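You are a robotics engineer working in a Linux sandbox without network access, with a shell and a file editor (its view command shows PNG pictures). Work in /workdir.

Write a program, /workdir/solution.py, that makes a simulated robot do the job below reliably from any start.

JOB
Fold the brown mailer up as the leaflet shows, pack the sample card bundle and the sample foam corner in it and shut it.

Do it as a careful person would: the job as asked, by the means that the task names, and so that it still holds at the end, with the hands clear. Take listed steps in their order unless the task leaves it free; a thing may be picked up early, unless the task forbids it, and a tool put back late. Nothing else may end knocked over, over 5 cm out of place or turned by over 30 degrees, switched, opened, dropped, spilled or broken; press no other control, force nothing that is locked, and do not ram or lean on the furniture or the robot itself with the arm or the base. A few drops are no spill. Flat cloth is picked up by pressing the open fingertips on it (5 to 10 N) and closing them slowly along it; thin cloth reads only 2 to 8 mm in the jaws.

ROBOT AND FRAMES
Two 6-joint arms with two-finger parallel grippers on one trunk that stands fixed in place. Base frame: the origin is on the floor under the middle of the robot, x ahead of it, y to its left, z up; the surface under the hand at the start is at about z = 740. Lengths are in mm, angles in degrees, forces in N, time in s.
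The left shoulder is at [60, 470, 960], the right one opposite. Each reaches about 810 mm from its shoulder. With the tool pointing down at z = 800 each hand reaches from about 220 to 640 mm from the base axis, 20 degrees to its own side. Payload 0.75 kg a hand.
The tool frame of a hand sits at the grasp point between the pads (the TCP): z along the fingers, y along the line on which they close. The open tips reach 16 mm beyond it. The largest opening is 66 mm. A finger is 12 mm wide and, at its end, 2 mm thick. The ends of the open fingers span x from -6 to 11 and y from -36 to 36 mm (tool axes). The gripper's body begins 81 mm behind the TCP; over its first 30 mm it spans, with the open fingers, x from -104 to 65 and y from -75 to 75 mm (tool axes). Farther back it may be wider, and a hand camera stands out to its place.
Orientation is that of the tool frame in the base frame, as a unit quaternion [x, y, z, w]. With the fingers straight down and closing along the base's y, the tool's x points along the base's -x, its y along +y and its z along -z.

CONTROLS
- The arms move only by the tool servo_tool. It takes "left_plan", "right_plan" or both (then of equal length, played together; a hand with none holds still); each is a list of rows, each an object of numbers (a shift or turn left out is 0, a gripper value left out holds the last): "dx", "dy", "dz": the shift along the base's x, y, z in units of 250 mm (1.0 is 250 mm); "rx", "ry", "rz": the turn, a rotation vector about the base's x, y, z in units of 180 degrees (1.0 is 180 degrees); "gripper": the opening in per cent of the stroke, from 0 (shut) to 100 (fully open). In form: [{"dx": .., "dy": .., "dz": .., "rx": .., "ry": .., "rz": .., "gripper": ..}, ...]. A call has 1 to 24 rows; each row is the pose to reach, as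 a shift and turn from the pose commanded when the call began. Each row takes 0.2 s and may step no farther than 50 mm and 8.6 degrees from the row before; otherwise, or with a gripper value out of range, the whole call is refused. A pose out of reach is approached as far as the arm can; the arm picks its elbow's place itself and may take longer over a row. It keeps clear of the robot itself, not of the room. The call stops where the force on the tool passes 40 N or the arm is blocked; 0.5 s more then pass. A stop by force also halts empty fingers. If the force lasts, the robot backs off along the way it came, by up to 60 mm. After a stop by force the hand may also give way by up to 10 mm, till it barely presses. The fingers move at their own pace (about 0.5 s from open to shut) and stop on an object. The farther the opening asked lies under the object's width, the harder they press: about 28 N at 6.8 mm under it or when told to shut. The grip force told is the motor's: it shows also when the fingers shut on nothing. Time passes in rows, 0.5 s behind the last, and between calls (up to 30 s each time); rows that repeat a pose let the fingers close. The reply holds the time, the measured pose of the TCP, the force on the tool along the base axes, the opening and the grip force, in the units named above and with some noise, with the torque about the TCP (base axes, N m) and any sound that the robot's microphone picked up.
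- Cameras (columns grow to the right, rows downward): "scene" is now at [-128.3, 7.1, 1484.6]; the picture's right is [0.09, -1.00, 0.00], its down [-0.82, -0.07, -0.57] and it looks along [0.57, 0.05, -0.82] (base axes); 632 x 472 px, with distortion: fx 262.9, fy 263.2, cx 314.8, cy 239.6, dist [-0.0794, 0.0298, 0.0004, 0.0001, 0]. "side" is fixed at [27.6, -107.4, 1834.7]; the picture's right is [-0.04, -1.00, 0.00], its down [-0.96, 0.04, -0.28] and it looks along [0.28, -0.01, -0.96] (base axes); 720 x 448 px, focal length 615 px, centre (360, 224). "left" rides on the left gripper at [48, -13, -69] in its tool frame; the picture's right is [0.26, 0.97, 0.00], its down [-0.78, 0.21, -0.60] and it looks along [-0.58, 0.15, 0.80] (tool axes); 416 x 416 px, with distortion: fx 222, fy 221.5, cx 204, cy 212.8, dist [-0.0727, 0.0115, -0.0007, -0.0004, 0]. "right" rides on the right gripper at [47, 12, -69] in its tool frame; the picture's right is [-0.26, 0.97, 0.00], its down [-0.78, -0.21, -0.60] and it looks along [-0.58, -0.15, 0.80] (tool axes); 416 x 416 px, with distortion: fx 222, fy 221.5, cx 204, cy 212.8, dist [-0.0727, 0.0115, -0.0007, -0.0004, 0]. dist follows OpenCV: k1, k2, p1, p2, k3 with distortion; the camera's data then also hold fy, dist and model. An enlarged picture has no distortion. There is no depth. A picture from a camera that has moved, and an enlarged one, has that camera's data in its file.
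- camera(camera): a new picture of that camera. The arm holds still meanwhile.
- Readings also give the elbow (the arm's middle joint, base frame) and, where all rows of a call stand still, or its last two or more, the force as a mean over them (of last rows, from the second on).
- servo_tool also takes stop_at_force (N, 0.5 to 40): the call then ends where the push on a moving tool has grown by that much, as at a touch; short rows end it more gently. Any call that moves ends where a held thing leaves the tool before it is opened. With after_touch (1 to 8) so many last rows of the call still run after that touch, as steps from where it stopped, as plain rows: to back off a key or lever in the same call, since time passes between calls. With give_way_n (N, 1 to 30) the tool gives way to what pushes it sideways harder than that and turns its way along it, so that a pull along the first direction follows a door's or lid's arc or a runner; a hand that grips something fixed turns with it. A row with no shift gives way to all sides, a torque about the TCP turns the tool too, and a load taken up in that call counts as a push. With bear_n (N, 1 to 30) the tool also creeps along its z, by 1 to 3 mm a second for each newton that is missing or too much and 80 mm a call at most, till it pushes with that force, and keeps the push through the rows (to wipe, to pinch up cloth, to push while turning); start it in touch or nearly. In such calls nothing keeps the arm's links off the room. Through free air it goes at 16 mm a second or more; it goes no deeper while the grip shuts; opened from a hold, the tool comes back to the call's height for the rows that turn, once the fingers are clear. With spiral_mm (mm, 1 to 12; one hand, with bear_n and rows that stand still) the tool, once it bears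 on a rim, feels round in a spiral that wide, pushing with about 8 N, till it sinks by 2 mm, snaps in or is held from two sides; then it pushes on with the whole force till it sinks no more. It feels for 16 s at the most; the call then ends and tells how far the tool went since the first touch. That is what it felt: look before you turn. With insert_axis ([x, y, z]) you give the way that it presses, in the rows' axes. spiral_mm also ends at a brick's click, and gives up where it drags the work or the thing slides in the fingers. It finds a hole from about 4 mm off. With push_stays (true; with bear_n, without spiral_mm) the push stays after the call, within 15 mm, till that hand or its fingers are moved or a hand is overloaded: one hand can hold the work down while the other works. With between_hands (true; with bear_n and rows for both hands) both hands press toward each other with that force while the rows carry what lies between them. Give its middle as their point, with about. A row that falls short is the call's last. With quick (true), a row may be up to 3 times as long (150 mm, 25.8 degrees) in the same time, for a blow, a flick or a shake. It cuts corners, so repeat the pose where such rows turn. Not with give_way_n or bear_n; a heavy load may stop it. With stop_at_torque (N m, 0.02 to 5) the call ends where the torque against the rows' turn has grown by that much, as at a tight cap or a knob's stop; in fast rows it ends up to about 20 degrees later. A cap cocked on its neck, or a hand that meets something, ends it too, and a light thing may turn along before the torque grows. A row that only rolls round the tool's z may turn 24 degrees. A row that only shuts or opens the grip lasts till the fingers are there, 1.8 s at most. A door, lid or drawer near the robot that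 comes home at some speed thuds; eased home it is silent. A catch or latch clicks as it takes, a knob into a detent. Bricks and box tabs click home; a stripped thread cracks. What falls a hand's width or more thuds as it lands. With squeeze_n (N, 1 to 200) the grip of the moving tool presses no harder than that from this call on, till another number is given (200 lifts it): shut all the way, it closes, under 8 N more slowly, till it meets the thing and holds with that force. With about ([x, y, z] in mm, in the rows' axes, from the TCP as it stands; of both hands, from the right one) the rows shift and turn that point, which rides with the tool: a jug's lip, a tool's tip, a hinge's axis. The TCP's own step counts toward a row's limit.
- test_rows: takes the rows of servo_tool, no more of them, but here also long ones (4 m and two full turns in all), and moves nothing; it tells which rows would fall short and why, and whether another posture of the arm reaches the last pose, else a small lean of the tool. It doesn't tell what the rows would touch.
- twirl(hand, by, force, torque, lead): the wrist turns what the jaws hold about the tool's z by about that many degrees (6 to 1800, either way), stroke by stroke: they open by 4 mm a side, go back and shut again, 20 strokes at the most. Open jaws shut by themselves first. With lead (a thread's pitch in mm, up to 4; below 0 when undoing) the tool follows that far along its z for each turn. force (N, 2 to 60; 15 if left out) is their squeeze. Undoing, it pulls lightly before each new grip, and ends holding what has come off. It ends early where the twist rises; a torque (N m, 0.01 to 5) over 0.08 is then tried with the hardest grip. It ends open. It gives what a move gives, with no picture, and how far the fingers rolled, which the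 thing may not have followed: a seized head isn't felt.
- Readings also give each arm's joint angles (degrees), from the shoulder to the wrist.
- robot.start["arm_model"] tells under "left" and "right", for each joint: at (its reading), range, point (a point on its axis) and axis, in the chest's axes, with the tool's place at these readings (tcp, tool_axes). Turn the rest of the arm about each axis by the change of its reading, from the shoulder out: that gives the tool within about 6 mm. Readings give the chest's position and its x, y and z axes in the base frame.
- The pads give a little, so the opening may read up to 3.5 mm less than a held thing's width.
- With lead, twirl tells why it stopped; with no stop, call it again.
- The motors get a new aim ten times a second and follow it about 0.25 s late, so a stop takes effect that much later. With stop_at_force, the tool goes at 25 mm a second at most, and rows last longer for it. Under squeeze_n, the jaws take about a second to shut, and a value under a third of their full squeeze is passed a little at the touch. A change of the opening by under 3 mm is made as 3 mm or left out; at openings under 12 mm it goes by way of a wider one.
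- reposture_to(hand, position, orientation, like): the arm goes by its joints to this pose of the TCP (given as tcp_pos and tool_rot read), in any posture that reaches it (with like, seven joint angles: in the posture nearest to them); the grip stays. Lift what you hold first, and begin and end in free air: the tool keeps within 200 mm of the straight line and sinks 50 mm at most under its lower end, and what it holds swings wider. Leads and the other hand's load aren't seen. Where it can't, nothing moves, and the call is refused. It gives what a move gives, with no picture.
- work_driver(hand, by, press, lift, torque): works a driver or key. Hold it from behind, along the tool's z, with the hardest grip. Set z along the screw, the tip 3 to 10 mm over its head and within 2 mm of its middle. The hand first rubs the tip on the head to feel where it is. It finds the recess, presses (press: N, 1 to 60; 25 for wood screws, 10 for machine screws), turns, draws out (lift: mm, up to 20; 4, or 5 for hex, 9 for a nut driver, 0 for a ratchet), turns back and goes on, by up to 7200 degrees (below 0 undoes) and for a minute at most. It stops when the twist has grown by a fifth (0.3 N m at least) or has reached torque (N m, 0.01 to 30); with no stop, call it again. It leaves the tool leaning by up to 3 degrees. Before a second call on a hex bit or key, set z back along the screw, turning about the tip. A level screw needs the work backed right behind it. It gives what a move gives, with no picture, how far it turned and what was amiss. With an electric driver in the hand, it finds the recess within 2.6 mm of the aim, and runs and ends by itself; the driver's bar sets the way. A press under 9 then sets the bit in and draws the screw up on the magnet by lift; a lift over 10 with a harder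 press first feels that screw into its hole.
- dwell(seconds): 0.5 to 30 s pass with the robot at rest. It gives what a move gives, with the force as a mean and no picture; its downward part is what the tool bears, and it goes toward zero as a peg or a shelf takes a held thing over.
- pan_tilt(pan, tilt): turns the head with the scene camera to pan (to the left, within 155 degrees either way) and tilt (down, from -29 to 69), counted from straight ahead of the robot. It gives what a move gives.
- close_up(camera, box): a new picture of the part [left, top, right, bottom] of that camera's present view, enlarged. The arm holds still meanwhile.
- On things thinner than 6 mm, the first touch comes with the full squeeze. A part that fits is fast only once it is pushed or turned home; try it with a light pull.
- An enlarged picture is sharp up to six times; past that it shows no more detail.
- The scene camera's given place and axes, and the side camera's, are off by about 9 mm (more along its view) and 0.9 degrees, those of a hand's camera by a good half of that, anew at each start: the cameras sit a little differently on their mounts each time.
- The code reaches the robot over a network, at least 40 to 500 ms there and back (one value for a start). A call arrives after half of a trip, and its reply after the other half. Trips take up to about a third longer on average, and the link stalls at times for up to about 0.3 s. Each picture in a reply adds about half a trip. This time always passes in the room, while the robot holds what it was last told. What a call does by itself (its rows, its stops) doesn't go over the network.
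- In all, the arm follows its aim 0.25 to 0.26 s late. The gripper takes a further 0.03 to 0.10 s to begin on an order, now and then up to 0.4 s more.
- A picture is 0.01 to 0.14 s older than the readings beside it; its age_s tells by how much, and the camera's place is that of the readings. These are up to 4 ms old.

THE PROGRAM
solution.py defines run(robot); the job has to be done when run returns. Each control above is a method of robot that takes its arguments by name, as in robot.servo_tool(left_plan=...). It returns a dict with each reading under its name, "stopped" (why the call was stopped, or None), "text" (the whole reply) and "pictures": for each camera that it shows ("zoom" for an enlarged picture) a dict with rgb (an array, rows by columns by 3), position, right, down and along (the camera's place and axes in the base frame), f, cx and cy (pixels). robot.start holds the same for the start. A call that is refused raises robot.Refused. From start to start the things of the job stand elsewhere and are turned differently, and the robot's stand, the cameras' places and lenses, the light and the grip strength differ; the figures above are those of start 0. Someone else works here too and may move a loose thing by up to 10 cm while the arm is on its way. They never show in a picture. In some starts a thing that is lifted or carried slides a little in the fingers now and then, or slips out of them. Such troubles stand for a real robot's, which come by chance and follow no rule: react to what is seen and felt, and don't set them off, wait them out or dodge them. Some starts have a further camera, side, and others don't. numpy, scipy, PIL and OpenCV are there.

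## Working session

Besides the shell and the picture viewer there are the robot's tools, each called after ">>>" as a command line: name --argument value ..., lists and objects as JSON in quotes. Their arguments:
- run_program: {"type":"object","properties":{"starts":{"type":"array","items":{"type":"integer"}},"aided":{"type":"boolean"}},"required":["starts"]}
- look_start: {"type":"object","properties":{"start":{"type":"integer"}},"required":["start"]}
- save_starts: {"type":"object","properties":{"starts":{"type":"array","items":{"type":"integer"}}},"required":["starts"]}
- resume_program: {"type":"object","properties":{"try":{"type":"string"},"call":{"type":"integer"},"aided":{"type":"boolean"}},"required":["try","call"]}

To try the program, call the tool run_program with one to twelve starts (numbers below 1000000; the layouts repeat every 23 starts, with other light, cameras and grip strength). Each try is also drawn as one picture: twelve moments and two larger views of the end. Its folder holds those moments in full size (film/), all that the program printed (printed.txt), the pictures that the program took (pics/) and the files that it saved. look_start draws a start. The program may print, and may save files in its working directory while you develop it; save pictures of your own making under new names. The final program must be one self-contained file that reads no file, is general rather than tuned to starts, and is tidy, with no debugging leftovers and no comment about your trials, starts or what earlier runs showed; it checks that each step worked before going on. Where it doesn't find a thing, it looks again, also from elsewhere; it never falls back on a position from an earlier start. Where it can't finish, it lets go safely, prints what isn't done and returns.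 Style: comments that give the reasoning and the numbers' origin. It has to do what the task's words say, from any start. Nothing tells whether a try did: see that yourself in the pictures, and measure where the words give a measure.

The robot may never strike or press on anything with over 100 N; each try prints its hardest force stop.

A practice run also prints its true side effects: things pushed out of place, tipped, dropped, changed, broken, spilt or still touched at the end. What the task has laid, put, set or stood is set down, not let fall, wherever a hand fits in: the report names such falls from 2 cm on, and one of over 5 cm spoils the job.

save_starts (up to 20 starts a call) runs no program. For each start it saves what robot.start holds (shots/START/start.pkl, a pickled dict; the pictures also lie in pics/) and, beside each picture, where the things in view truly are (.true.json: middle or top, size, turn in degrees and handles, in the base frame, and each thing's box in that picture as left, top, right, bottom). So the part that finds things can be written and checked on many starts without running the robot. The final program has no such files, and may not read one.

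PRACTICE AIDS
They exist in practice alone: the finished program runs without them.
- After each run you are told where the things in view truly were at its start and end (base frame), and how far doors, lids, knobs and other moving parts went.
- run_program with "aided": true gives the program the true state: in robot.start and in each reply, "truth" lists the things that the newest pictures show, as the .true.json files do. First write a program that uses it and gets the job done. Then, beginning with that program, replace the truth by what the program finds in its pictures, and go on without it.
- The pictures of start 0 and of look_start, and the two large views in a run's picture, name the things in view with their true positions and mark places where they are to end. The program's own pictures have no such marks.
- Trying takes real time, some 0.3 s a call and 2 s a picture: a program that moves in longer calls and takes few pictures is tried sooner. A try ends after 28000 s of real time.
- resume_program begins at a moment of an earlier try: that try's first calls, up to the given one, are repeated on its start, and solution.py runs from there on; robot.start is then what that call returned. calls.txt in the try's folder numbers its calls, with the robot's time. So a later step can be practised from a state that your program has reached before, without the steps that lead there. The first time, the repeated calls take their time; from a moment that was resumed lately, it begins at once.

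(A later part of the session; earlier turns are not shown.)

View /workdir/v/ends_129.png

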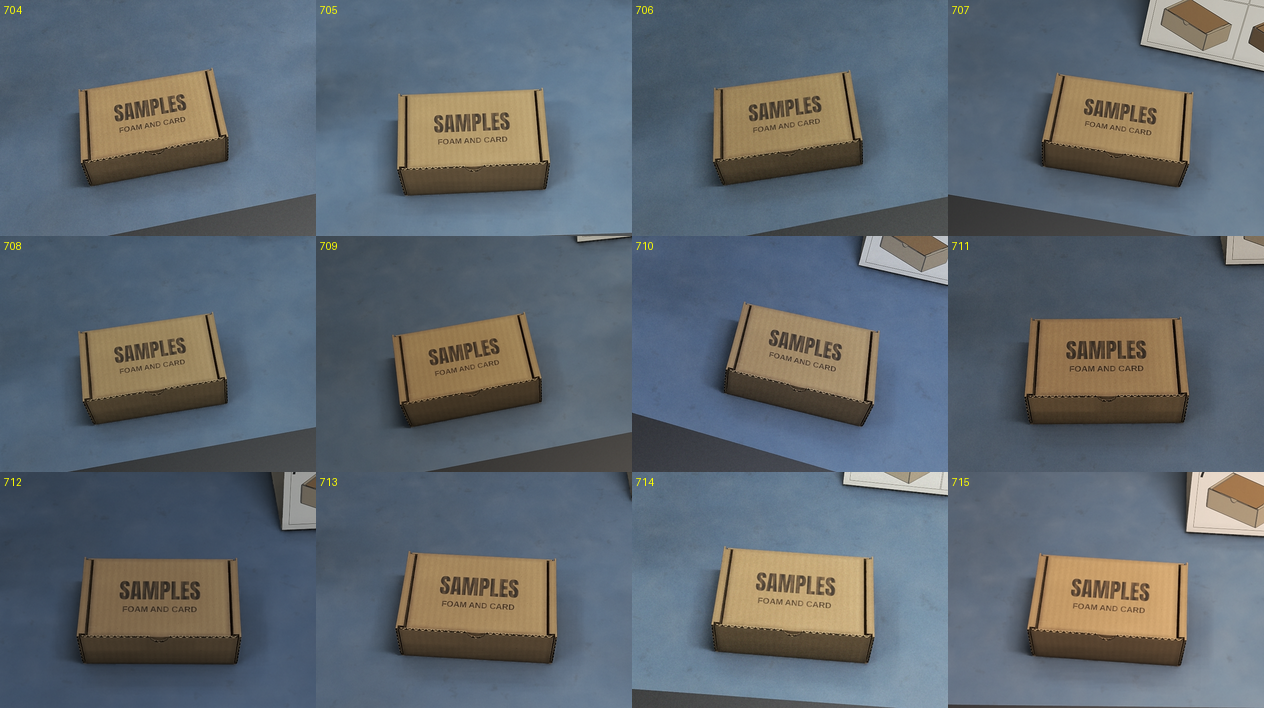

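>>> run_program --starts '[716,717,718,719,720,721,722,723,724,725,726,482913]'

```text
start 716: the program ran to its end; ended at 1380 s after 754 calls; force stops 2, the hardest at 40 N; side effects: none; picture: runs/130_start716/film.png
truly, at the start (base frame, mm): brown mailer middle [372.0, 7.0, 741.0], turned -53.0 degrees; sample card bundle middle [593.0, 298.0, 748.0], turned -44.0 degrees; brown mailer inside top [375.0, 9.0, 743.0], turned -53.0 degrees; sample foam corner middle [356.0, -371.0, 748.0], turned -116.0 degrees; brown mailer front wall middle [302.0, -46.0, 741.0], turned to 0.0 degrees (shut 90.0, open 0.0); brown mailer right front ear middle [372.0, -137.0, 741.0], turned to -0.0 degrees (shut 90.0, open 0.0); brown mailer left front ear middle [234.0, 46.0, 741.0], turned to -0.0 degrees (shut 90.0, open 0.0); brown mailer right outer wall middle [448.0, -93.0, 741.0], turned to -0.0 degrees (shut 90.0, open 0.0); brown mailer right wall top middle [469.0, -121.0, 741.0], turned to 0.0 degrees (shut 90.0, open 0.0); brown mailer left outer wall middle [297.0, 107.0, 741.0], turned to -0.0 degrees (shut 90.0, open 0.0); brown mailer right inner wall middle [489.0, -148.0, 741.0], turned to 0.0 degrees (shut 90.0, open 0.0); brown mailer back wall middle [443.0, 60.0, 741.0], turned to -0.0 degrees (shut 90.0, open 0.0); brown mailer left wall top middle [276.0, 134.0, 741.0], turned to 0.0 degrees (shut 90.0, open 0.0); brown mailer right back ear middle [511.0, -33.0, 741.0], turned to 0.0 degrees (shut 90.0, open 0.0); brown mailer left inner wall middle [255.0, 162.0, 741.0], turned to 0.0 degrees (shut 90.0, open 0.0); brown mailer left back ear middle [372.0, 151.0, 741.0], turned to 0.0 degrees (shut 90.0, open 0.0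)
truly, at the end (base frame, mm): brown mailer middle [352.0, 6.0, 741.0], turned -90.0 degrees; sample card bundle middle [354.0, 43.0, 751.0], turned -91.0 degrees; brown mailer inside top [356.0, 6.0, 743.0], turned -90.0 degrees; sample foam corner middle [343.0, -17.0, 751.0], turned -92.0 degrees; brown mailer left wall top middle [353.0, 96.0, 804.0], turned to 93.9 degrees (shut 90.0, open 0.0); brown mailer right wall top middle [352.0, -84.0, 804.0], turned to 94.0 degrees (shut 90.0, open 0.0); brown mailer left outer wall middle [353.0, 100.0, 773.0], turned to 89.6 degrees (shut 90.0, open 0.0); brown mailer left front ear middle [321.0, 96.0, 772.0], turned to 89.5 degrees (shut 90.0, open 0.0); brown mailer right outer wall middle [352.0, -88.0, 773.0], turned to 89.6 degrees (shut 90.0, open 0.0); brown mailer right front ear middle [320.0, -84.0, 772.0], turned to 89.5 degrees (shut 90.0, open 0.0); brown mailer left inner wall middle [353.0, 92.0, 773.0], turned to 85.4 degrees (shut 90.0, open 0.0); brown mailer left back ear middle [384.0, 96.0, 771.0], turned to 89.5 degrees (shut 90.0, open 0.0); brown mailer right inner wall middle [352.0, -80.0, 773.0], turned to 85.4 degrees (shut 90.0, open 0.0); brown mailer left lid wing middle [354.0, 83.0, 780.0], turned to 103.3 degrees (shut 90.0, open 0.0); brown mailer right lid wing middle [353.0, -75.0, 779.0], turned to 93.2 degrees (shut 90.0, open 0.0); brown mailer right back ear middle [383.0, -84.0, 771.0], turned to 89.5 degrees (shut 90.0, open 0.0)
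truly, parts that move: brown mailer front wall turns from 90 (shut) to 0 (open) degrees: 0 at the start, 0 to 159.9 on the way, 89.3 at the end; brown mailer right front ear turns from 90 (shut) to 0 (open) degrees: -0 at the start, -70 to 168.3 on the way, 89.5 at the end; brown mailer left front ear turns from 90 (shut) to 0 (open) degrees: -0 at the start, -70 to 167.4 on the way, 89.5 at the end; brown mailer right outer wall turns from 90 (shut) to 0 (open) degrees: -0 at the start, -0.1 to 90.5 on the way, 89.6 at the end; brown mailer right wall top turns from 90 (shut) to 0 (open) degrees: 0 at the start, -0.5 to 95.1 on the way, 94 at the end; brown mailer left outer wall turns from 90 (shut) to 0 (open) degrees: -0 at the start, -0 to 90.5 on the way, 89.6 at the end; brown mailer right inner wall turns from 90 (shut) to 0 (open) degrees: 0 at the start, 0 to 128.5 on the way, 85.4 at the end; brown mailer back wall turns from 90 (shut) to 0 (open) degrees: -0 at the start, -0 to 127.7 on the way, 89.3 at the end
The mailer is folded, packed and shut.

start 717: the program ran to its end; ended at 1321 s after 705 calls; force stops 1, the hardest at 40 N; side effects: none; picture: runs/130_start717/film.png
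truly, at the start (base frame, mm): brown mailer middle [354.0, 116.0, 741.0], turned -79.0 degrees; sample card bundle middle [606.0, 333.0, 748.0], turned -4.0 degrees; brown mailer inside top [358.0, 116.0, 743.0], turned -79.0 degrees; sample foam corner middle [311.0, -274.0, 748.0], turned -94.0 degrees; brown mailer right inner wall middle [390.0, -75.0, 741.0], turned to 0.0 degrees (shut 90.0, open 0.0); brown mailer right wall top middle [384.0, -41.0, 741.0], turned to 0.0 degrees (shut 90.0, open 0.0); brown mailer right front ear middle [290.0, -13.0, 741.0], turned to -0.0 degrees (shut 90.0, open 0.0); brown mailer right outer wall middle [377.0, -7.0, 741.0], turned to -0.0 degrees (shut 90.0, open 0.0); brown mailer right back ear middle [460.0, 19.0, 741.0], turned to 0.0 degrees (shut 90.0, open 0.0); brown mailer front wall middle [268.0, 100.0, 741.0], turned to 0.0 degrees (shut 90.0, open 0.0); brown mailer left back ear middle [418.0, 245.0, 741.0], turned to 0.0 degrees (shut 90.0, open 0.0); brown mailer left inner wall middle [318.0, 306.0, 741.0], turned to 0.0 degrees (shut 90.0, open 0.0); brown mailer left wall top middle [325.0, 273.0, 741.0], turned to 0.0 degrees (shut 90.0, open 0.0); brown mailer left outer wall middle [331.0, 239.0, 741.0], turned to -0.0 degrees (shut 90.0, open 0.0); brown mailer back wall middle [441.0, 132.0, 741.0], turned to -0.0 degrees (shut 90.0, open 0.0); brown mailer right lid wing middle [545.0, 44.0, 741.0], turned to 0.0 degrees (shut 90.0, open 0.0)
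truly, at the end (base frame, mm): brown mailer middle [348.0, 6.0, 741.0], turned -89.0 degrees; sample card bundle middle [351.0, 42.0, 751.0], turned -91.0 degrees; brown mailer inside top [352.0, 6.0, 743.0], turned -89.0 degrees; sample foam corner middle [341.0, -19.0, 751.0], turned -91.0 degrees; brown mailer left wall top middle [347.0, 96.0, 804.0], turned to 93.8 degrees (shut 90.0, open 0.0); brown mailer left outer wall middle [347.0, 99.0, 773.0], turned to 89.6 degrees (shut 90.0, open 0.0); brown mailer left front ear middle [316.0, 96.0, 772.0], turned to 89.5 degrees (shut 90.0, open 0.0); brown mailer right wall top middle [349.0, -84.0, 804.0], turned to 94.1 degrees (shut 90.0, open 0.0); brown mailer left inner wall middle [347.0, 92.0, 773.0], turned to 85.6 degrees (shut 90.0, open 0.0); brown mailer left back ear middle [378.0, 96.0, 771.0], turned to 89.5 degrees (shut 90.0, open 0.0); brown mailer left lid wing middle [349.0, 83.0, 780.0], turned to 103.2 degrees (shut 90.0, open 0.0); brown mailer right outer wall middle [349.0, -88.0, 773.0], turned to 89.6 degrees (shut 90.0, open 0.0); brown mailer right front ear middle [318.0, -85.0, 772.0], turned to 89.5 degrees (shut 90.0, open 0.0); brown mailer right inner wall middle [349.0, -81.0, 773.0], turned to 85.3 degrees (shut 90.0, open 0.0); brown mailer right lid wing middle [350.0, -75.0, 779.0], turned to 93.6 degrees (shut 90.0, open 0.0); brown mailer right back ear middle [380.0, -84.0, 771.0], turned to 89.5 degrees (shut 90.0, open 0.0)
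truly, parts that move: brown mailer right inner wall turns from 90 (shut) to 0 (open) degrees: 0 at the start, 0 to 130.1 on the way, 85.3 at the end; brown mailer right wall top turns from 90 (shut) to 0 (open) degrees: 0 at the start, -1.2 to 95 on the way, 94.1 at the end; brown mailer right front ear turns from 90 (shut) to 0 (open) degrees: -0 at the start, -49.5 to 167.4 on the way, 89.5 at the end; brown mailer right outer wall turns from 90 (shut) to 0 (open) degrees: -0 at the start, -0 to 90.5 on the way, 89.6 at the end; brown mailer right back ear turns from 90 (shut) to 0 (open) degrees: 0 at the start, -3.2 to 160.5 on the way, 89.5 at the end; brown mailer front wall turns from 90 (shut) to 0 (open) degrees: 0 at the start, 0 to 154 on the way, 89.3 at the end; brown mailer left back ear turns from 90 (shut) to 0 (open) degrees: 0 at the start, -1.8 to 158.4 on the way, 89.5 at the end; brown mailer left inner wall turns from 90 (shut) to 0 (open) degrees: 0 at the start, 0 to 134.8 on the way, 85.6 at the end
The mailer is folded, packed and shut.

start 718: the program ran to its end; ended at 1414 s after 729 calls; force stops 0; side effects: none; picture: runs/130_start718/film.png
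truly, at the start (base frame, mm): brown mailer middle [347.0, -48.0, 741.0], turned -77.0 degrees; sample card bundle middle [448.0, 329.0, 748.0], turned -13.0 degrees; brown mailer inside top [351.0, -47.0, 743.0], turned -77.0 degrees; sample foam corner middle [416.0, -348.0, 748.0], turned -65.0 degrees; brown mailer left inner wall middle [305.0, 142.0, 741.0], turned to 0.0 degrees (shut 90.0, open 0.0); brown mailer left wall top middle [313.0, 108.0, 741.0], turned to 0.0 degrees (shut 90.0, open 0.0); brown mailer left back ear middle [407.0, 83.0, 741.0], turned to 0.0 degrees (shut 90.0, open 0.0); brown mailer left outer wall middle [320.0, 74.0, 741.0], turned to -0.0 degrees (shut 90.0, open 0.0); brown mailer left lid wing middle [495.0, 93.0, 741.0], turned to 0.0 degrees (shut 90.0, open 0.0); brown mailer left front ear middle [238.0, 45.0, 741.0], turned to -0.0 degrees (shut 90.0, open 0.0); brown mailer back wall middle [433.0, -29.0, 741.0], turned to -0.0 degrees (shut 90.0, open 0.0); brown mailer right inner wall middle [390.0, -237.0, 741.0], turned to 0.0 degrees (shut 90.0, open 0.0); brown mailer right wall top middle [382.0, -204.0, 741.0], turned to 0.0 degrees (shut 90.0, open 0.0); brown mailer right outer wall middle [375.0, -170.0, 741.0], turned to -0.0 degrees (shut 90.0, open 0.0); brown mailer lid middle [518.0, -10.0, 741.0], turned to -0.0 degrees (shut 90.0, open 0.0); brown mailer right front ear middle [288.0, -179.0, 741.0], turned to -0.0 degrees (shut 90.0, open 0.0)
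truly, at the end (base frame, mm): brown mailer middle [341.0, 11.0, 741.0], turned -89.0 degrees; sample card bundle middle [345.0, 51.0, 751.0], turned -92.0 degrees; brown mailer inside top [345.0, 11.0, 743.0], turned -89.0 degrees; sample foam corner middle [333.0, -10.0, 751.0], turned -92.0 degrees; brown mailer left wall top middle [340.0, 101.0, 804.0], turned to 93.3 degrees (shut 90.0, open 0.0); brown mailer left outer wall middle [340.0, 104.0, 773.0], turned to 89.6 degrees (shut 90.0, open 0.0); brown mailer left front ear middle [308.0, 101.0, 772.0], turned to 89.5 degrees (shut 90.0, open 0.0); brown mailer left inner wall middle [340.0, 97.0, 773.0], turned to 86.1 degrees (shut 90.0, open 0.0); brown mailer right wall top middle [342.0, -79.0, 804.0], turned to 93.3 degrees (shut 90.0, open 0.0); brown mailer left back ear middle [371.0, 101.0, 771.0], turned to 89.5 degrees (shut 90.0, open 0.0); brown mailer left lid wing middle [341.0, 88.0, 780.0], turned to 103.2 degrees (shut 90.0, open 0.0); brown mailer right outer wall middle [342.0, -83.0, 773.0], turned to 89.6 degrees (shut 90.0, open 0.0); brown mailer right front ear middle [311.0, -80.0, 772.0], turned to 89.5 degrees (shut 90.0, open 0.0); brown mailer right inner wall middle [342.0, -75.0, 773.0], turned to 86.0 degrees (shut 90.0, open 0.0); brown mailer right lid wing middle [343.0, -69.0, 779.0], turned to 94.3 degrees (shut 90.0, open 0.0); brown mailer right back ear middle [373.0, -79.0, 771.0], turned to 89.5 degrees (shut 90.0, open 0.0)
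truly, parts that move: brown mailer left inner wall turns from 90 (shut) to 0 (open) degrees: 0 at the start, 0 to 133.3 on the way, 86.1 at the end; brown mailer left wall top turns from 90 (shut) to 0 (open) degrees: 0 at the start, -0.6 to 95 on the way, 93.3 at the end; brown mailer left back ear turns from 90 (shut) to 0 (open) degrees: 0 at the start, -1.3 to 155.3 on the way, 89.5 at the end; brown mailer left outer wall turns from 90 (shut) to 0 (open) degrees: -0 at the start, -0 to 90.5 on the way, 89.6 at the end; brown mailer left lid wing turns from 90 (shut) to 0 (open) degrees: 0 at the start, -14 to 172 on the way, 103.2 at the end; brown mailer left front ear turns from 90 (shut) to 0 (open) degrees: -0 at the start, -58.8 to 168.3 on the way, 89.5 at the end; brown mailer back wall turns from 90 (shut) to 0 (open) degrees: -0 at the start, -0.1 to 127.6 on the way, 90.3 at the end; brown mailer right inner wall turns from 90 (shut) to 0 (open) degrees: 0 at the start, 0 to 129.5 on the way, 86 at the end
The mailer is folded, packed and shut.

start 719: the program ran to its end; ended at 1330 s after 729 calls; force stops 2, the hardest at 44 N; side effects: sample cards was dropped, not set down; sample card bundle was let fall 6 cm into its place; picture: runs/130_start719/film.png
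truly, at the start (base frame, mm): brown mailer middle [331.0, 21.0, 741.0], turned -57.0 degrees; sample card bundle middle [296.0, 357.0, 748.0], turned -144.0 degrees; brown mailer inside top [334.0, 24.0, 743.0], turned -57.0 degrees; sample foam corner middle [429.0, -278.0, 748.0], turned -140.0 degrees; brown mailer left back ear middle [340.0, 165.0, 741.0], turned to 0.0 degrees (shut 90.0, open 0.0); brown mailer left outer wall middle [262.0, 126.0, 741.0], turned to -0.0 degrees (shut 90.0, open 0.0); brown mailer left wall top middle [243.0, 155.0, 741.0], turned to 0.0 degrees (shut 90.0, open 0.0); brown mailer left inner wall middle [225.0, 184.0, 741.0], turned to 0.0 degrees (shut 90.0, open 0.0); brown mailer left lid wing middle [420.0, 205.0, 741.0], turned to 0.0 degrees (shut 90.0, open 0.0); brown mailer back wall middle [405.0, 70.0, 741.0], turned to -0.0 degrees (shut 90.0, open 0.0); brown mailer right front ear middle [321.0, -122.0, 741.0], turned to -0.0 degrees (shut 90.0, open 0.0); brown mailer left front ear middle [195.0, 70.0, 741.0], turned to -0.0 degrees (shut 90.0, open 0.0); brown mailer lid middle [477.0, 117.0, 741.0], turned to -0.0 degrees (shut 90.0, open 0.0); brown mailer right outer wall middle [399.0, -83.0, 741.0], turned to -0.0 degrees (shut 90.0, open 0.0); brown mailer right wall top middle [418.0, -113.0, 741.0], turned to 0.0 degrees (shut 90.0, open 0.0); brown mailer right inner wall middle [437.0, -141.0, 741.0], turned to 0.0 degrees (shut 90.0, open 0.0)
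truly, at the end (base frame, mm): brown mailer middle [346.0, 10.0, 741.0], turned -88.0 degrees; sample card bundle middle [346.0, 50.0, 751.0], turned 91.0 degrees; brown mailer inside top [350.0, 10.0, 743.0], turned -88.0 degrees; sample foam corner middle [341.0, -13.0, 751.0], turned -87.0 degrees; brown mailer left wall top middle [343.0, 100.0, 804.0], turned to 94.0 degrees (shut 90.0, open 0.0); brown mailer left outer wall middle [343.0, 103.0, 773.0], turned to 89.6 degrees (shut 90.0, open 0.0); brown mailer right wall top middle [349.0, -80.0, 804.0], turned to 94.2 degrees (shut 90.0, open 0.0); brown mailer left front ear middle [311.0, 99.0, 772.0], turned to 89.5 degrees (shut 90.0, open 0.0); brown mailer left inner wall middle [343.0, 96.0, 773.0], turned to 85.4 degrees (shut 90.0, open 0.0); brown mailer left back ear middle [374.0, 101.0, 771.0], turned to 89.5 degrees (shut 90.0, open 0.0); brown mailer right outer wall middle [349.0, -84.0, 773.0], turned to 89.6 degrees (shut 90.0, open 0.0); brown mailer left lid wing middle [344.0, 87.0, 780.0], turned to 103.3 degrees (shut 90.0, open 0.0); brown mailer right inner wall middle [348.0, -76.0, 773.0], turned to 85.2 degrees (shut 90.0, open 0.0); brown mailer right lid wing middle [349.0, -71.0, 779.0], turned to 93.5 degrees (shut 90.0, open 0.0); brown mailer right back ear middle [379.0, -79.0, 771.0], turned to 89.5 degrees (shut 90.0, open 0.0); mailer leaflet middle [658.0, -267.0, 873.0], turned -91.0 degrees
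truly, parts that move: brown mailer left back ear turns from 90 (shut) to 0 (open) degrees: 0 at the start, -1.7 to 156.6 on the way, 89.5 at the end; brown mailer left outer wall turns from 90 (shut) to 0 (open) degrees: -0 at the start, -0 to 90.5 on the way, 89.6 at the end; brown mailer left wall top turns from 90 (shut) to 0 (open) degrees: 0 at the start, -0.6 to 95 on the way, 94 at the end; brown mailer left inner wall turns from 90 (shut) to 0 (open) degrees: 0 at the start, 0 to 136.6 on the way, 85.4 at the end; brown mailer left lid wing turns from 90 (shut) to 0 (open) degrees: 0 at the start, -14 to 172 on the way, 103.3 at the end; brown mailer back wall turns from 90 (shut) to 0 (open) degrees: -0 at the start, -0 to 125 on the way, 91.1 at the end; brown mailer right front ear turns from 90 (shut) to 0 (open) degrees: -0 at the start, -54.1 to 168.1 on the way, 89.5 at the end; brown mailer left front ear turns from 90 (shut) to 0 (open) degrees: -0 at the start, -54.1 to 167.3 on the way, 89.5 at the end
The mailer is folded, packed and shut.

start 720: the program ran to its end; ended at 1654 s after 791 calls; force stops 2, the hardest at 41 N; side effects: none; picture: runs/130_start720/film.png
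truly, at the start (base frame, mm): brown mailer middle [323.0, 23.0, 741.0], turned -92.0 degrees; sample card bundle middle [466.0, 232.0, 748.0], turned 36.0 degrees; brown mailer inside top [327.0, 23.0, 743.0], turned -92.0 degrees; sample foam corner middle [463.0, -242.0, 748.0], turned -61.0 degrees; brown mailer right outer wall middle [318.0, -102.0, 741.0], turned to -0.0 degrees (shut 90.0, open 0.0); brown mailer right wall top middle [316.0, -137.0, 741.0], turned to 0.0 degrees (shut 90.0, open 0.0); brown mailer right inner wall middle [315.0, -171.0, 741.0], turned to 0.0 degrees (shut 90.0, open 0.0); brown mailer right back ear middle [405.0, -95.0, 741.0], turned to 0.0 degrees (shut 90.0, open 0.0); brown mailer right front ear middle [232.0, -88.0, 741.0], turned to -0.0 degrees (shut 90.0, open 0.0); brown mailer back wall middle [411.0, 20.0, 741.0], turned to -0.0 degrees (shut 90.0, open 0.0); brown mailer right lid wing middle [493.0, -89.0, 741.0], turned to 0.0 degrees (shut 90.0, open 0.0); brown mailer left outer wall middle [327.0, 148.0, 741.0], turned to -0.0 degrees (shut 90.0, open 0.0); brown mailer left wall top middle [329.0, 183.0, 741.0], turned to 0.0 degrees (shut 90.0, open 0.0); brown mailer front wall middle [235.0, 26.0, 741.0], turned to 0.0 degrees (shut 90.0, open 0.0); brown mailer left inner wall middle [330.0, 217.0, 741.0], turned to 0.0 degrees (shut 90.0, open 0.0); brown mailer left front ear middle [240.0, 141.0, 741.0], turned to -0.0 degrees (shut 90.0, open 0.0)
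truly, at the end (base frame, mm): brown mailer middle [346.0, 6.0, 741.0], turned -93.0 degrees; sample card bundle middle [346.0, 44.0, 751.0], turned -94.0 degrees; brown mailer inside top [350.0, 6.0, 743.0], turned -93.0 degrees; sample foam corner middle [336.0, -17.0, 751.0], turned -94.0 degrees; brown mailer left wall top middle [350.0, 96.0, 804.0], turned to 93.6 degrees (shut 90.0, open 0.0); brown mailer right wall top middle [341.0, -84.0, 804.0], turned to 94.0 degrees (shut 90.0, open 0.0); brown mailer left front ear middle [319.0, 98.0, 772.0], turned to 89.5 degrees (shut 90.0, open 0.0); brown mailer left outer wall middle [350.0, 99.0, 773.0], turned to 89.6 degrees (shut 90.0, open 0.0); brown mailer left inner wall middle [350.0, 92.0, 773.0], turned to 85.7 degrees (shut 90.0, open 0.0); brown mailer right outer wall middle [341.0, -87.0, 773.0], turned to 89.6 degrees (shut 90.0, open 0.0); brown mailer right front ear middle [310.0, -82.0, 772.0], turned to 89.5 degrees (shut 90.0, open 0.0); brown mailer left back ear middle [381.0, 94.0, 771.0], turned to 89.5 degrees (shut 90.0, open 0.0); brown mailer left lid wing middle [351.0, 82.0, 780.0], turned to 103.3 degrees (shut 90.0, open 0.0); brown mailer right inner wall middle [341.0, -80.0, 773.0], turned to 85.4 degrees (shut 90.0, open 0.0); brown mailer right back ear middle [372.0, -86.0, 771.0], turned to 89.5 degrees (shut 90.0, open 0.0); brown mailer right lid wing middle [343.0, -74.0, 779.0], turned to 94.5 degrees (shut 90.0, open 0.0)
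truly, parts that move: brown mailer right outer wall turns from 90 (shut) to 0 (open) degrees: -0 at the start, -0 to 90.5 on the way, 89.6 at the end; brown mailer right wall top turns from 90 (shut) to 0 (open) degrees: 0 at the start, -0.4 to 95 on the way, 94 at the end; brown mailer right inner wall turns from 90 (shut) to 0 (open) degrees: 0 at the start, 0 to 131 on the way, 85.4 at the end; brown mailer right back ear turns from 90 (shut) to 0 (open) degrees: 0 at the start, -2.3 to 156.9 on the way, 89.5 at the end; brown mailer right front ear turns from 90 (shut) to 0 (open) degrees: -0 at the start, -49.9 to 168.3 on the way, 89.5 at the end; brown mailer back wall turns from 90 (shut) to 0 (open) degrees: -0 at the start, -0.1 to 122.3 on the way, 89.4 at the end; brown mailer right lid wing turns from 90 (shut) to 0 (open) degrees: 0 at the start, -4 to 172 on the way, 94.5 at the end; brown mailer left outer wall turns from 90 (shut) to 0 (open) degrees: -0 at the start, -0 to 90.4 on the way, 89.6 at the end
The mailer is folded, packed and shut.

start 721: the program ran to its end; ended at 1369 s after 716 calls; force stops 1, the hardest at 40 N; side effects: none; picture: runs/130_start721/film.png
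truly, at the start (base frame, mm): brown mailer middle [319.0, -35.0, 741.0], turned -72.0 degrees; sample card bundle middle [301.0, 400.0, 748.0], turned -92.0 degrees; brown mailer inside top [323.0, -34.0, 743.0], turned -72.0 degrees; sample foam corner middle [372.0, -326.0, 748.0], turned -100.0 degrees; brown mailer right wall top middle [368.0, -188.0, 741.0], turned to 0.0 degrees (shut 90.0, open 0.0); brown mailer right outer wall middle [357.0, -155.0, 741.0], turned to -0.0 degrees (shut 90.0, open 0.0); brown mailer right inner wall middle [378.0, -220.0, 741.0], turned to 0.0 degrees (shut 90.0, open 0.0); brown mailer right back ear middle [437.0, -119.0, 741.0], turned to 0.0 degrees (shut 90.0, open 0.0); brown mailer right front ear middle [272.0, -171.0, 741.0], turned to -0.0 degrees (shut 90.0, open 0.0); brown mailer right lid wing middle [518.0, -83.0, 741.0], turned to 0.0 degrees (shut 90.0, open 0.0); brown mailer back wall middle [403.0, -9.0, 741.0], turned to -0.0 degrees (shut 90.0, open 0.0); brown mailer front wall middle [236.0, -62.0, 741.0], turned to 0.0 degrees (shut 90.0, open 0.0); brown mailer lid middle [485.0, 18.0, 741.0], turned to -0.0 degrees (shut 90.0, open 0.0); brown mailer left wall top middle [271.0, 117.0, 741.0], turned to 0.0 degrees (shut 90.0, open 0.0); brown mailer left outer wall middle [281.0, 84.0, 741.0], turned to -0.0 degrees (shut 90.0, open 0.0); brown mailer left inner wall middle [260.0, 150.0, 741.0], turned to 0.0 degrees (shut 90.0, open 0.0)
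truly, at the end (base frame, mm): brown mailer middle [349.0, 8.0, 741.0], turned -89.0 degrees; sample card bundle middle [351.0, 45.0, 751.0], turned -90.0 degrees; brown mailer inside top [353.0, 8.0, 743.0], turned -89.0 degrees; sample foam corner middle [343.0, -16.0, 751.0], turned -90.0 degrees; brown mailer left wall top middle [347.0, 98.0, 804.0], turned to 93.6 degrees (shut 90.0, open 0.0); brown mailer right wall top middle [351.0, -83.0, 804.0], turned to 93.7 degrees (shut 90.0, open 0.0); brown mailer left outer wall middle [347.0, 101.0, 773.0], turned to 89.6 degrees (shut 90.0, open 0.0); brown mailer left front ear middle [315.0, 97.0, 772.0], turned to 89.5 degrees (shut 90.0, open 0.0); brown mailer left inner wall middle [347.0, 94.0, 773.0], turned to 85.7 degrees (shut 90.0, open 0.0); brown mailer right outer wall middle [351.0, -86.0, 773.0], turned to 89.6 degrees (shut 90.0, open 0.0); brown mailer right front ear middle [319.0, -83.0, 772.0], turned to 89.5 degrees (shut 90.0, open 0.0); brown mailer left back ear middle [378.0, 98.0, 771.0], turned to 89.5 degrees (shut 90.0, open 0.0); brown mailer left lid wing middle [348.0, 84.0, 780.0], turned to 103.2 degrees (shut 90.0, open 0.0); brown mailer right inner wall middle [351.0, -79.0, 773.0], turned to 85.7 degrees (shut 90.0, open 0.0); brown mailer right lid wing middle [352.0, -73.0, 779.0], turned to 94.0 degrees (shut 90.0, open 0.0); brown mailer right back ear middle [382.0, -82.0, 771.0], turned to 89.5 degrees (shut 90.0, open 0.0)
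truly, parts that move: brown mailer right wall top turns from 90 (shut) to 0 (open) degrees: 0 at the start, -0.7 to 95 on the way, 93.7 at the end; brown mailer right outer wall turns from 90 (shut) to 0 (open) degrees: -0 at the start, -0 to 90.5 on the way, 89.6 at the end; brown mailer right inner wall turns from 90 (shut) to 0 (open) degrees: 0 at the start, 0 to 129.7 on the way, 85.7 at the end; brown mailer right back ear turns from 90 (shut) to 0 (open) degrees: 0 at the start, -3.9 to 156.7 on the way, 89.5 at the end; brown mailer right front ear turns from 90 (shut) to 0 (open) degrees: -0 at the start, -71.4 to 169.1 on the way, 89.5 at the end; brown mailer right lid wing turns from 90 (shut) to 0 (open) degrees: 0 at the start, -2.6 to 172 on the way, 94 at the end; brown mailer back wall turns from 90 (shut) to 0 (open) degrees: -0 at the start, -0 to 116.3 on the way, 89.6 at the end; brown mailer front wall turns from 90 (shut) to 0 (open) degrees: 0 at the start, 0 to 160.4 on the way, 89.3 at the end
The mailer is folded, packed and shut.

start 722: the program ran to its end; ended at 1526 s after 744 calls; force stops 2, the hardest at 41 N; side effects: none; picture: runs/130_start722/film.png
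truly, at the start (base frame, mm): brown mailer middle [311.0, -40.0, 741.0], turned -162.0 degrees; sample card bundle middle [613.0, 189.0, 748.0], turned 93.0 degrees; brown mailer inside top [312.0, -43.0, 743.0], turned -162.0 degrees; sample foam corner middle [239.0, -383.0, 748.0], turned 166.0 degrees; mailer leaflet middle [296.0, -602.0, 873.0], turned -135.0 degrees; brown mailer left front ear middle [394.0, 78.0, 741.0], turned to -0.0 degrees (shut 90.0, open 0.0); brown mailer front wall middle [284.0, 44.0, 741.0], turned to 0.0 degrees (shut 90.0, open 0.0); brown mailer left outer wall middle [430.0, -1.0, 741.0], turned to -0.0 degrees (shut 90.0, open 0.0); brown mailer left wall top middle [463.0, 9.0, 741.0], turned to 0.0 degrees (shut 90.0, open 0.0); brown mailer left inner wall middle [496.0, 20.0, 741.0], turned to 0.0 degrees (shut 90.0, open 0.0); brown mailer left back ear middle [447.0, -87.0, 741.0], turned to 0.0 degrees (shut 90.0, open 0.0); brown mailer back wall middle [338.0, -124.0, 741.0], turned to -0.0 degrees (shut 90.0, open 0.0); brown mailer tuck flap middle [389.0, -285.0, 741.0], turned to -0.0 degrees (shut 90.0, open 0.0); brown mailer right front ear middle [175.0, 8.0, 741.0], turned to -0.0 degrees (shut 90.0, open 0.0); brown mailer right outer wall middle [192.0, -78.0, 741.0], turned to -0.0 degrees (shut 90.0, open 0.0); brown mailer right back ear middle [228.0, -157.0, 741.0], turned to 0.0 degrees (shut 90.0, open 0.0)
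truly, at the end (base frame, mm): brown mailer middle [336.0, -27.0, 741.0], turned -90.0 degrees; sample card bundle middle [338.0, 12.0, 751.0], turned 87.0 degrees; brown mailer inside top [340.0, -27.0, 743.0], turned -90.0 degrees; sample foam corner middle [329.0, -48.0, 751.0], turned -93.0 degrees; mailer leaflet middle [296.0, -602.0, 873.0], turned -135.0 degrees; brown mailer right wall top middle [336.0, -117.0, 804.0], turned to 93.3 degrees (shut 90.0, open 0.0); brown mailer right outer wall middle [336.0, -121.0, 773.0], turned to 89.6 degrees (shut 90.0, open 0.0); brown mailer right front ear middle [304.0, -117.0, 772.0], turned to 89.5 degrees (shut 90.0, open 0.0); brown mailer right inner wall middle [336.0, -113.0, 773.0], turned to 86.1 degrees (shut 90.0, open 0.0); brown mailer right lid wing middle [337.0, -107.0, 779.0], turned to 94.3 degrees (shut 90.0, open 0.0); brown mailer right back ear middle [367.0, -117.0, 771.0], turned to 89.5 degrees (shut 90.0, open 0.0); brown mailer left wall top middle [336.0, 63.0, 804.0], turned to 93.5 degrees (shut 90.0, open 0.0); brown mailer left outer wall middle [336.0, 66.0, 773.0], turned to 89.6 degrees (shut 90.0, open 0.0); brown mailer left front ear middle [304.0, 63.0, 772.0], turned to 89.5 degrees (shut 90.0, open 0.0); brown mailer left inner wall middle [336.0, 59.0, 773.0], turned to 85.8 degrees (shut 90.0, open 0.0); brown mailer left back ear middle [367.0, 63.0, 771.0], turned to 89.5 degrees (shut 90.0, open 0.0)
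truly, parts that move: brown mailer left front ear turns from 90 (shut) to 0 (open) degrees: -0 at the start, -53.4 to 172 on the way, 89.5 at the end; brown mailer front wall turns from 90 (shut) to 0 (open) degrees: 0 at the start, 0 to 155 on the way, 89.3 at the end; brown mailer left outer wall turns from 90 (shut) to 0 (open) degrees: -0 at the start, -0.1 to 90.5 on the way, 89.6 at the end; brown mailer left wall top turns from 90 (shut) to 0 (open) degrees: 0 at the start, -0.5 to 94.9 on the way, 93.5 at the end; brown mailer left inner wall turns from 90 (shut) to 0 (open) degrees: 0 at the start, -0.6 to 136.1 on the way, 85.8 at the end; brown mailer left back ear turns from 90 (shut) to 0 (open) degrees: 0 at the start, -3.3 to 155.2 on the way, 89.5 at the end; brown mailer back wall turns from 90 (shut) to 0 (open) degrees: -0 at the start, -0.6 to 124.6 on the way, 90 at the end; brown mailer tuck flap turns from 90 (shut) to 0 (open) degrees: -0 at the start, -0 to 119.6 on the way, 88.3 at the end
The mailer is folded, packed and shut.

start 723: the program ran to its end; ended at 1467 s after 782 calls; force stops 0; side effects: none; picture: runs/130_start723/film.png
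truly, at the start (base frame, mm): brown mailer middle [312.0, -55.0, 741.0], turned -58.0 degrees; sample card bundle middle [401.0, 231.0, 748.0], turned -147.0 degrees; brown mailer inside top [316.0, -53.0, 743.0], turned -58.0 degrees; sample foam corner middle [317.0, -408.0, 748.0], turned -80.0 degrees; mailer leaflet middle [605.0, -372.0, 873.0], turned -91.0 degrees; brown mailer right inner wall middle [414.0, -220.0, 741.0], turned to 0.0 degrees (shut 90.0, open 0.0); brown mailer left outer wall middle [247.0, 51.0, 741.0], turned to -0.0 degrees (shut 90.0, open 0.0); brown mailer left back ear middle [326.0, 88.0, 741.0], turned to 0.0 degrees (shut 90.0, open 0.0); brown mailer left wall top middle [229.0, 81.0, 741.0], turned to 0.0 degrees (shut 90.0, open 0.0); brown mailer left inner wall middle [211.0, 110.0, 741.0], turned to 0.0 degrees (shut 90.0, open 0.0); brown mailer left front ear middle [178.0, -3.0, 741.0], turned to -0.0 degrees (shut 90.0, open 0.0); brown mailer right wall top middle [396.0, -191.0, 741.0], turned to 0.0 degrees (shut 90.0, open 0.0); brown mailer back wall middle [388.0, -9.0, 741.0], turned to -0.0 degrees (shut 90.0, open 0.0); brown mailer front wall middle [238.0, -101.0, 741.0], turned to 0.0 degrees (shut 90.0, open 0.0); brown mailer left lid wing middle [406.0, 126.0, 741.0], turned to 0.0 degrees (shut 90.0, open 0.0); brown mailer right outer wall middle [378.0, -162.0, 741.0], turned to -0.0 degrees (shut 90.0, open 0.0)
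truly, at the end (base frame, mm): brown mailer middle [331.0, 11.0, 741.0], turned -88.0 degrees; sample card bundle middle [331.0, 48.0, 751.0], turned -90.0 degrees; brown mailer inside top [335.0, 11.0, 743.0], turned -88.0 degrees; sample foam corner middle [327.0, -12.0, 751.0], turned -90.0 degrees; mailer leaflet middle [605.0, -372.0, 873.0], turned -91.0 degrees; brown mailer left wall top middle [329.0, 101.0, 804.0], turned to 93.8 degrees (shut 90.0, open 0.0); brown mailer left outer wall middle [329.0, 104.0, 773.0], turned to 89.6 degrees (shut 90.0, open 0.0); brown mailer left front ear middle [297.0, 100.0, 772.0], turned to 89.5 degrees (shut 90.0, open 0.0); brown mailer left inner wall middle [329.0, 97.0, 773.0], turned to 85.5 degrees (shut 90.0, open 0.0); brown mailer right wall top middle [334.0, -80.0, 804.0], turned to 94.0 degrees (shut 90.0, open 0.0); brown mailer left back ear middle [360.0, 102.0, 771.0], turned to 89.5 degrees (shut 90.0, open 0.0); brown mailer left lid wing middle [330.0, 87.0, 780.0], turned to 103.2 degrees (shut 90.0, open 0.0); brown mailer right outer wall middle [334.0, -83.0, 773.0], turned to 89.6 degrees (shut 90.0, open 0.0); brown mailer right front ear middle [302.0, -80.0, 772.0], turned to 89.5 degrees (shut 90.0, open 0.0); brown mailer right inner wall middle [333.0, -76.0, 773.0], turned to 85.3 degrees (shut 90.0, open 0.0); brown mailer right lid wing middle [334.0, -70.0, 779.0], turned to 94.2 degrees (shut 90.0, open 0.0)
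truly, parts that move: brown mailer right inner wall turns from 90 (shut) to 0 (open) degrees: 0 at the start, 0 to 128.5 on the way, 85.3 at the end; brown mailer left outer wall turns from 90 (shut) to 0 (open) degrees: -0 at the start, -0.1 to 90.5 on the way, 89.6 at the end; brown mailer left back ear turns from 90 (shut) to 0 (open) degrees: 0 at the start, -2.4 to 156.1 on the way, 89.5 at the end; brown mailer left wall top turns from 90 (shut) to 0 (open) degrees: 0 at the start, -0.4 to 95 on the way, 93.8 at the end; brown mailer left inner wall turns from 90 (shut) to 0 (open) degrees: 0 at the start, 0 to 134.9 on the way, 85.5 at the end; brown mailer left front ear turns from 90 (shut) to 0 (open) degrees: -0 at the start, -49 to 167.5 on the way, 89.5 at the end; brown mailer right wall top turns from 90 (shut) to 0 (open) degrees: 0 at the start, -0.4 to 95.1 on the way, 94 at the end; brown mailer back wall turns from 90 (shut) to 0 (open) degrees: -0 at the start, -0.1 to 122.1 on the way, 89.8 at the end
The mailer is folded, packed and shut.

start 724: the program ran to its end; ended at 1393 s after 723 calls; force stops 1, the hardest at 41 N; side effects: none; picture: runs/130_start724/film.png
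truly, at the start (base frame, mm): brown mailer middle [231.0, -14.0, 741.0], turned -101.0 degrees; sample card bundle middle [314.0, 298.0, 748.0], turned 176.0 degrees; brown mailer inside top [235.0, -14.0, 743.0], turned -101.0 degrees; sample foam corner middle [380.0, -276.0, 748.0], turned 168.0 degrees; brown mailer right back ear middle [294.0, -143.0, 741.0], turned to 0.0 degrees (shut 90.0, open 0.0); brown mailer left back ear middle [338.0, 82.0, 741.0], turned to 0.0 degrees (shut 90.0, open 0.0); brown mailer right lid wing middle [382.0, -151.0, 741.0], turned to 0.0 degrees (shut 90.0, open 0.0); brown mailer left wall top middle [262.0, 143.0, 741.0], turned to 0.0 degrees (shut 90.0, open 0.0); brown mailer left outer wall middle [255.0, 109.0, 741.0], turned to -0.0 degrees (shut 90.0, open 0.0); brown mailer left inner wall middle [269.0, 177.0, 741.0], turned to 0.0 degrees (shut 90.0, open 0.0); brown mailer back wall middle [318.0, -31.0, 741.0], turned to -0.0 degrees (shut 90.0, open 0.0); brown mailer right outer wall middle [207.0, -136.0, 741.0], turned to -0.0 degrees (shut 90.0, open 0.0); brown mailer left lid wing middle [423.0, 56.0, 741.0], turned to 0.0 degrees (shut 90.0, open 0.0); brown mailer right wall top middle [200.0, -170.0, 741.0], turned to 0.0 degrees (shut 90.0, open 0.0); brown mailer lid middle [402.0, -47.0, 741.0], turned to -0.0 degrees (shut 90.0, open 0.0); brown mailer right inner wall middle [193.0, -204.0, 741.0], turned to 0.0 degrees (shut 90.0, open 0.0)
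truly, at the end (base frame, mm): brown mailer middle [349.0, 5.0, 741.0], turned -89.0 degrees; sample card bundle middle [347.0, 42.0, 751.0], turned 89.0 degrees; brown mailer inside top [353.0, 5.0, 743.0], turned -89.0 degrees; sample foam corner middle [342.0, -20.0, 751.0], turned -88.0 degrees; mailer leaflet middle [595.0, -373.0, 873.0], turned -96.0 degrees; brown mailer left wall top middle [347.0, 95.0, 804.0], turned to 94.0 degrees (shut 90.0, open 0.0); brown mailer right wall top middle [351.0, -85.0, 804.0], turned to 93.9 degrees (shut 90.0, open 0.0); brown mailer left outer wall middle [347.0, 98.0, 773.0], turned to 89.6 degrees (shut 90.0, open 0.0); brown mailer left front ear middle [315.0, 94.0, 772.0], turned to 89.5 degrees (shut 90.0, open 0.0); brown mailer right front ear middle [319.0, -86.0, 772.0], turned to 89.5 degrees (shut 90.0, open 0.0); brown mailer right outer wall middle [351.0, -89.0, 773.0], turned to 89.6 degrees (shut 90.0, open 0.0); brown mailer left inner wall middle [347.0, 91.0, 773.0], turned to 85.3 degrees (shut 90.0, open 0.0); brown mailer left back ear middle [378.0, 96.0, 771.0], turned to 89.5 degrees (shut 90.0, open 0.0); brown mailer left lid wing middle [348.0, 81.0, 780.0], turned to 103.3 degrees (shut 90.0, open 0.0); brown mailer right inner wall middle [351.0, -82.0, 773.0], turned to 85.4 degrees (shut 90.0, open 0.0); brown mailer right lid wing middle [351.0, -76.0, 779.0], turned to 94.0 degrees (shut 90.0, open 0.0)
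truly, parts that move: brown mailer right back ear turns from 90 (shut) to 0 (open) degrees: 0 at the start, -3.4 to 155.7 on the way, 89.5 at the end; brown mailer left back ear turns from 90 (shut) to 0 (open) degrees: 0 at the start, -2.8 to 157.6 on the way, 89.5 at the end; brown mailer right lid wing turns from 90 (shut) to 0 (open) degrees: 0 at the start, -3.8 to 172 on the way, 94 at the end; brown mailer left wall top turns from 90 (shut) to 0 (open) degrees: 0 at the start, -0.5 to 95 on the way, 94 at the end; brown mailer left outer wall turns from 90 (shut) to 0 (open) degrees: -0 at the start, -0 to 90.5 on the way, 89.6 at the end; brown mailer left inner wall turns from 90 (shut) to 0 (open) degrees: 0 at the start, 0 to 135 on the way, 85.3 at the end; brown mailer back wall turns from 90 (shut) to 0 (open) degrees: -0 at the start, -0.4 to 125.3 on the way, 91.1 at the end; brown mailer right outer wall turns from 90 (shut) to 0 (open) degrees: -0 at the start, -0 to 90.5 on the way, 89.6 at the end
The mailer is folded, packed and shut.

start 725: the program ran to its end; ended at 1527 s after 715 calls; force stops 1, the hardest at 40 N; side effects: none; picture: runs/130_start725/film.png
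truly, at the start (base frame, mm): brown mailer middle [387.0, 130.0, 741.0], turned -88.0 degrees; sample card bundle middle [391.0, 453.0, 748.0], turned 55.0 degrees; brown mailer inside top [391.0, 130.0, 743.0], turned -88.0 degrees; sample foam corner middle [531.0, -172.0, 748.0], turned 33.0 degrees; brown mailer right inner wall middle [392.0, -64.0, 741.0], turned to 0.0 degrees (shut 90.0, open 0.0); brown mailer right wall top middle [391.0, -30.0, 741.0], turned to 0.0 degrees (shut 90.0, open 0.0); brown mailer right outer wall middle [391.0, 5.0, 741.0], turned to -0.0 degrees (shut 90.0, open 0.0); brown mailer right front ear middle [304.0, 13.0, 741.0], turned to -0.0 degrees (shut 90.0, open 0.0); brown mailer left outer wall middle [384.0, 255.0, 741.0], turned to -0.0 degrees (shut 90.0, open 0.0); brown mailer left wall top middle [383.0, 290.0, 741.0], turned to 0.0 degrees (shut 90.0, open 0.0); brown mailer left inner wall middle [382.0, 324.0, 741.0], turned to 0.0 degrees (shut 90.0, open 0.0); brown mailer left front ear middle [298.0, 243.0, 741.0], turned to -0.0 degrees (shut 90.0, open 0.0); brown mailer right back ear middle [477.0, 18.0, 741.0], turned to 0.0 degrees (shut 90.0, open 0.0); brown mailer left back ear middle [471.0, 247.0, 741.0], turned to 0.0 degrees (shut 90.0, open 0.0); brown mailer front wall middle [300.0, 128.0, 741.0], turned to 0.0 degrees (shut 90.0, open 0.0); brown mailer back wall middle [475.0, 132.0, 741.0], turned to -0.0 degrees (shut 90.0, open 0.0)
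truly, at the end (base frame, mm): brown mailer middle [343.0, 2.0, 741.0], turned -92.0 degrees; sample card bundle middle [346.0, 43.0, 751.0], turned -93.0 degrees; brown mailer inside top [347.0, 2.0, 743.0], turned -92.0 degrees; sample foam corner middle [338.0, -18.0, 751.0], turned -93.0 degrees; brown mailer left wall top middle [346.0, 93.0, 804.0], turned to 94.0 degrees (shut 90.0, open 0.0); brown mailer right wall top middle [340.0, -88.0, 804.0], turned to 93.9 degrees (shut 90.0, open 0.0); brown mailer left front ear middle [314.0, 93.0, 772.0], turned to 89.5 degrees (shut 90.0, open 0.0); brown mailer left outer wall middle [346.0, 96.0, 773.0], turned to 89.6 degrees (shut 90.0, open 0.0); brown mailer right outer wall middle [340.0, -91.0, 773.0], turned to 89.6 degrees (shut 90.0, open 0.0); brown mailer right front ear middle [309.0, -87.0, 772.0], turned to 89.5 degrees (shut 90.0, open 0.0); brown mailer left inner wall middle [346.0, 89.0, 773.0], turned to 85.4 degrees (shut 90.0, open 0.0); brown mailer right inner wall middle [341.0, -84.0, 773.0], turned to 85.4 degrees (shut 90.0, open 0.0); brown mailer right back ear middle [371.0, -89.0, 771.0], turned to 89.5 degrees (shut 90.0, open 0.0); brown mailer right lid wing middle [342.0, -78.0, 779.0], turned to 94.8 degrees (shut 90.0, open 0.0); brown mailer left back ear middle [377.0, 91.0, 771.0], turned to 89.5 degrees (shut 90.0, open 0.0); brown mailer left lid wing middle [347.0, 79.0, 780.0], turned to 103.2 degrees (shut 90.0, open 0.0)
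truly, parts that move: brown mailer right inner wall turns from 90 (shut) to 0 (open) degrees: 0 at the start, -0.7 to 131 on the way, 85.4 at the end; brown mailer right wall top turns from 90 (shut) to 0 (open) degrees: 0 at the start, -0.9 to 95.1 on the way, 93.9 at the end; brown mailer right outer wall turns from 90 (shut) to 0 (open) degrees: -0 at the start, -0 to 90.5 on the way, 89.6 at the end; brown mailer right front ear turns from 90 (shut) to 0 (open) degrees: -0 at the start, -50.7 to 168.7 on the way, 89.5 at the end; brown mailer left outer wall turns from 90 (shut) to 0 (open) degrees: -0 at the start, -0.1 to 90.5 on the way, 89.6 at the end; brown mailer left wall top turns from 90 (shut) to 0 (open) degrees: 0 at the start, -0.9 to 95 on the way, 94 at the end; brown mailer left inner wall turns from 90 (shut) to 0 (open) degrees: 0 at the start, 0 to 133.3 on the way, 85.4 at the end; brown mailer left front ear turns from 90 (shut) to 0 (open) degrees: -0 at the start, -50.7 to 164.6 on the way, 89.5 at the end
The mailer is folded, packed and shut.

start 726: the program ran to its end; ended at 1353 s after 727 calls; force stops 0; side effects: none; picture: runs/130_start726/film.png
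truly, at the start (base frame, mm): brown mailer middle [253.0, -77.0, 741.0], turned -82.0 degrees; sample card bundle middle [281.0, 252.0, 748.0], turned 71.0 degrees; brown mailer inside top [257.0, -77.0, 743.0], turned -82.0 degrees; sample foam corner middle [360.0, -388.0, 748.0], turned -158.0 degrees; brown mailer left back ear middle [324.0, 49.0, 741.0], turned to 0.0 degrees (shut 90.0, open 0.0); brown mailer left outer wall middle [236.0, 47.0, 741.0], turned to -0.0 degrees (shut 90.0, open 0.0); brown mailer left wall top middle [232.0, 81.0, 741.0], turned to 0.0 degrees (shut 90.0, open 0.0); brown mailer left inner wall middle [227.0, 115.0, 741.0], turned to 0.0 degrees (shut 90.0, open 0.0); brown mailer right back ear middle [355.0, -179.0, 741.0], turned to 0.0 degrees (shut 90.0, open 0.0); brown mailer right wall top middle [275.0, -235.0, 741.0], turned to 0.0 degrees (shut 90.0, open 0.0); brown mailer left lid wing middle [412.0, 51.0, 741.0], turned to 0.0 degrees (shut 90.0, open 0.0); brown mailer right inner wall middle [279.0, -269.0, 741.0], turned to 0.0 degrees (shut 90.0, open 0.0); brown mailer right outer wall middle [270.0, -201.0, 741.0], turned to -0.0 degrees (shut 90.0, open 0.0); brown mailer left front ear middle [152.0, 25.0, 741.0], turned to -0.0 degrees (shut 90.0, open 0.0); brown mailer back wall middle [341.0, -65.0, 741.0], turned to -0.0 degrees (shut 90.0, open 0.0); brown mailer right lid wing middle [441.0, -158.0, 741.0], turned to 0.0 degrees (shut 90.0, open 0.0)
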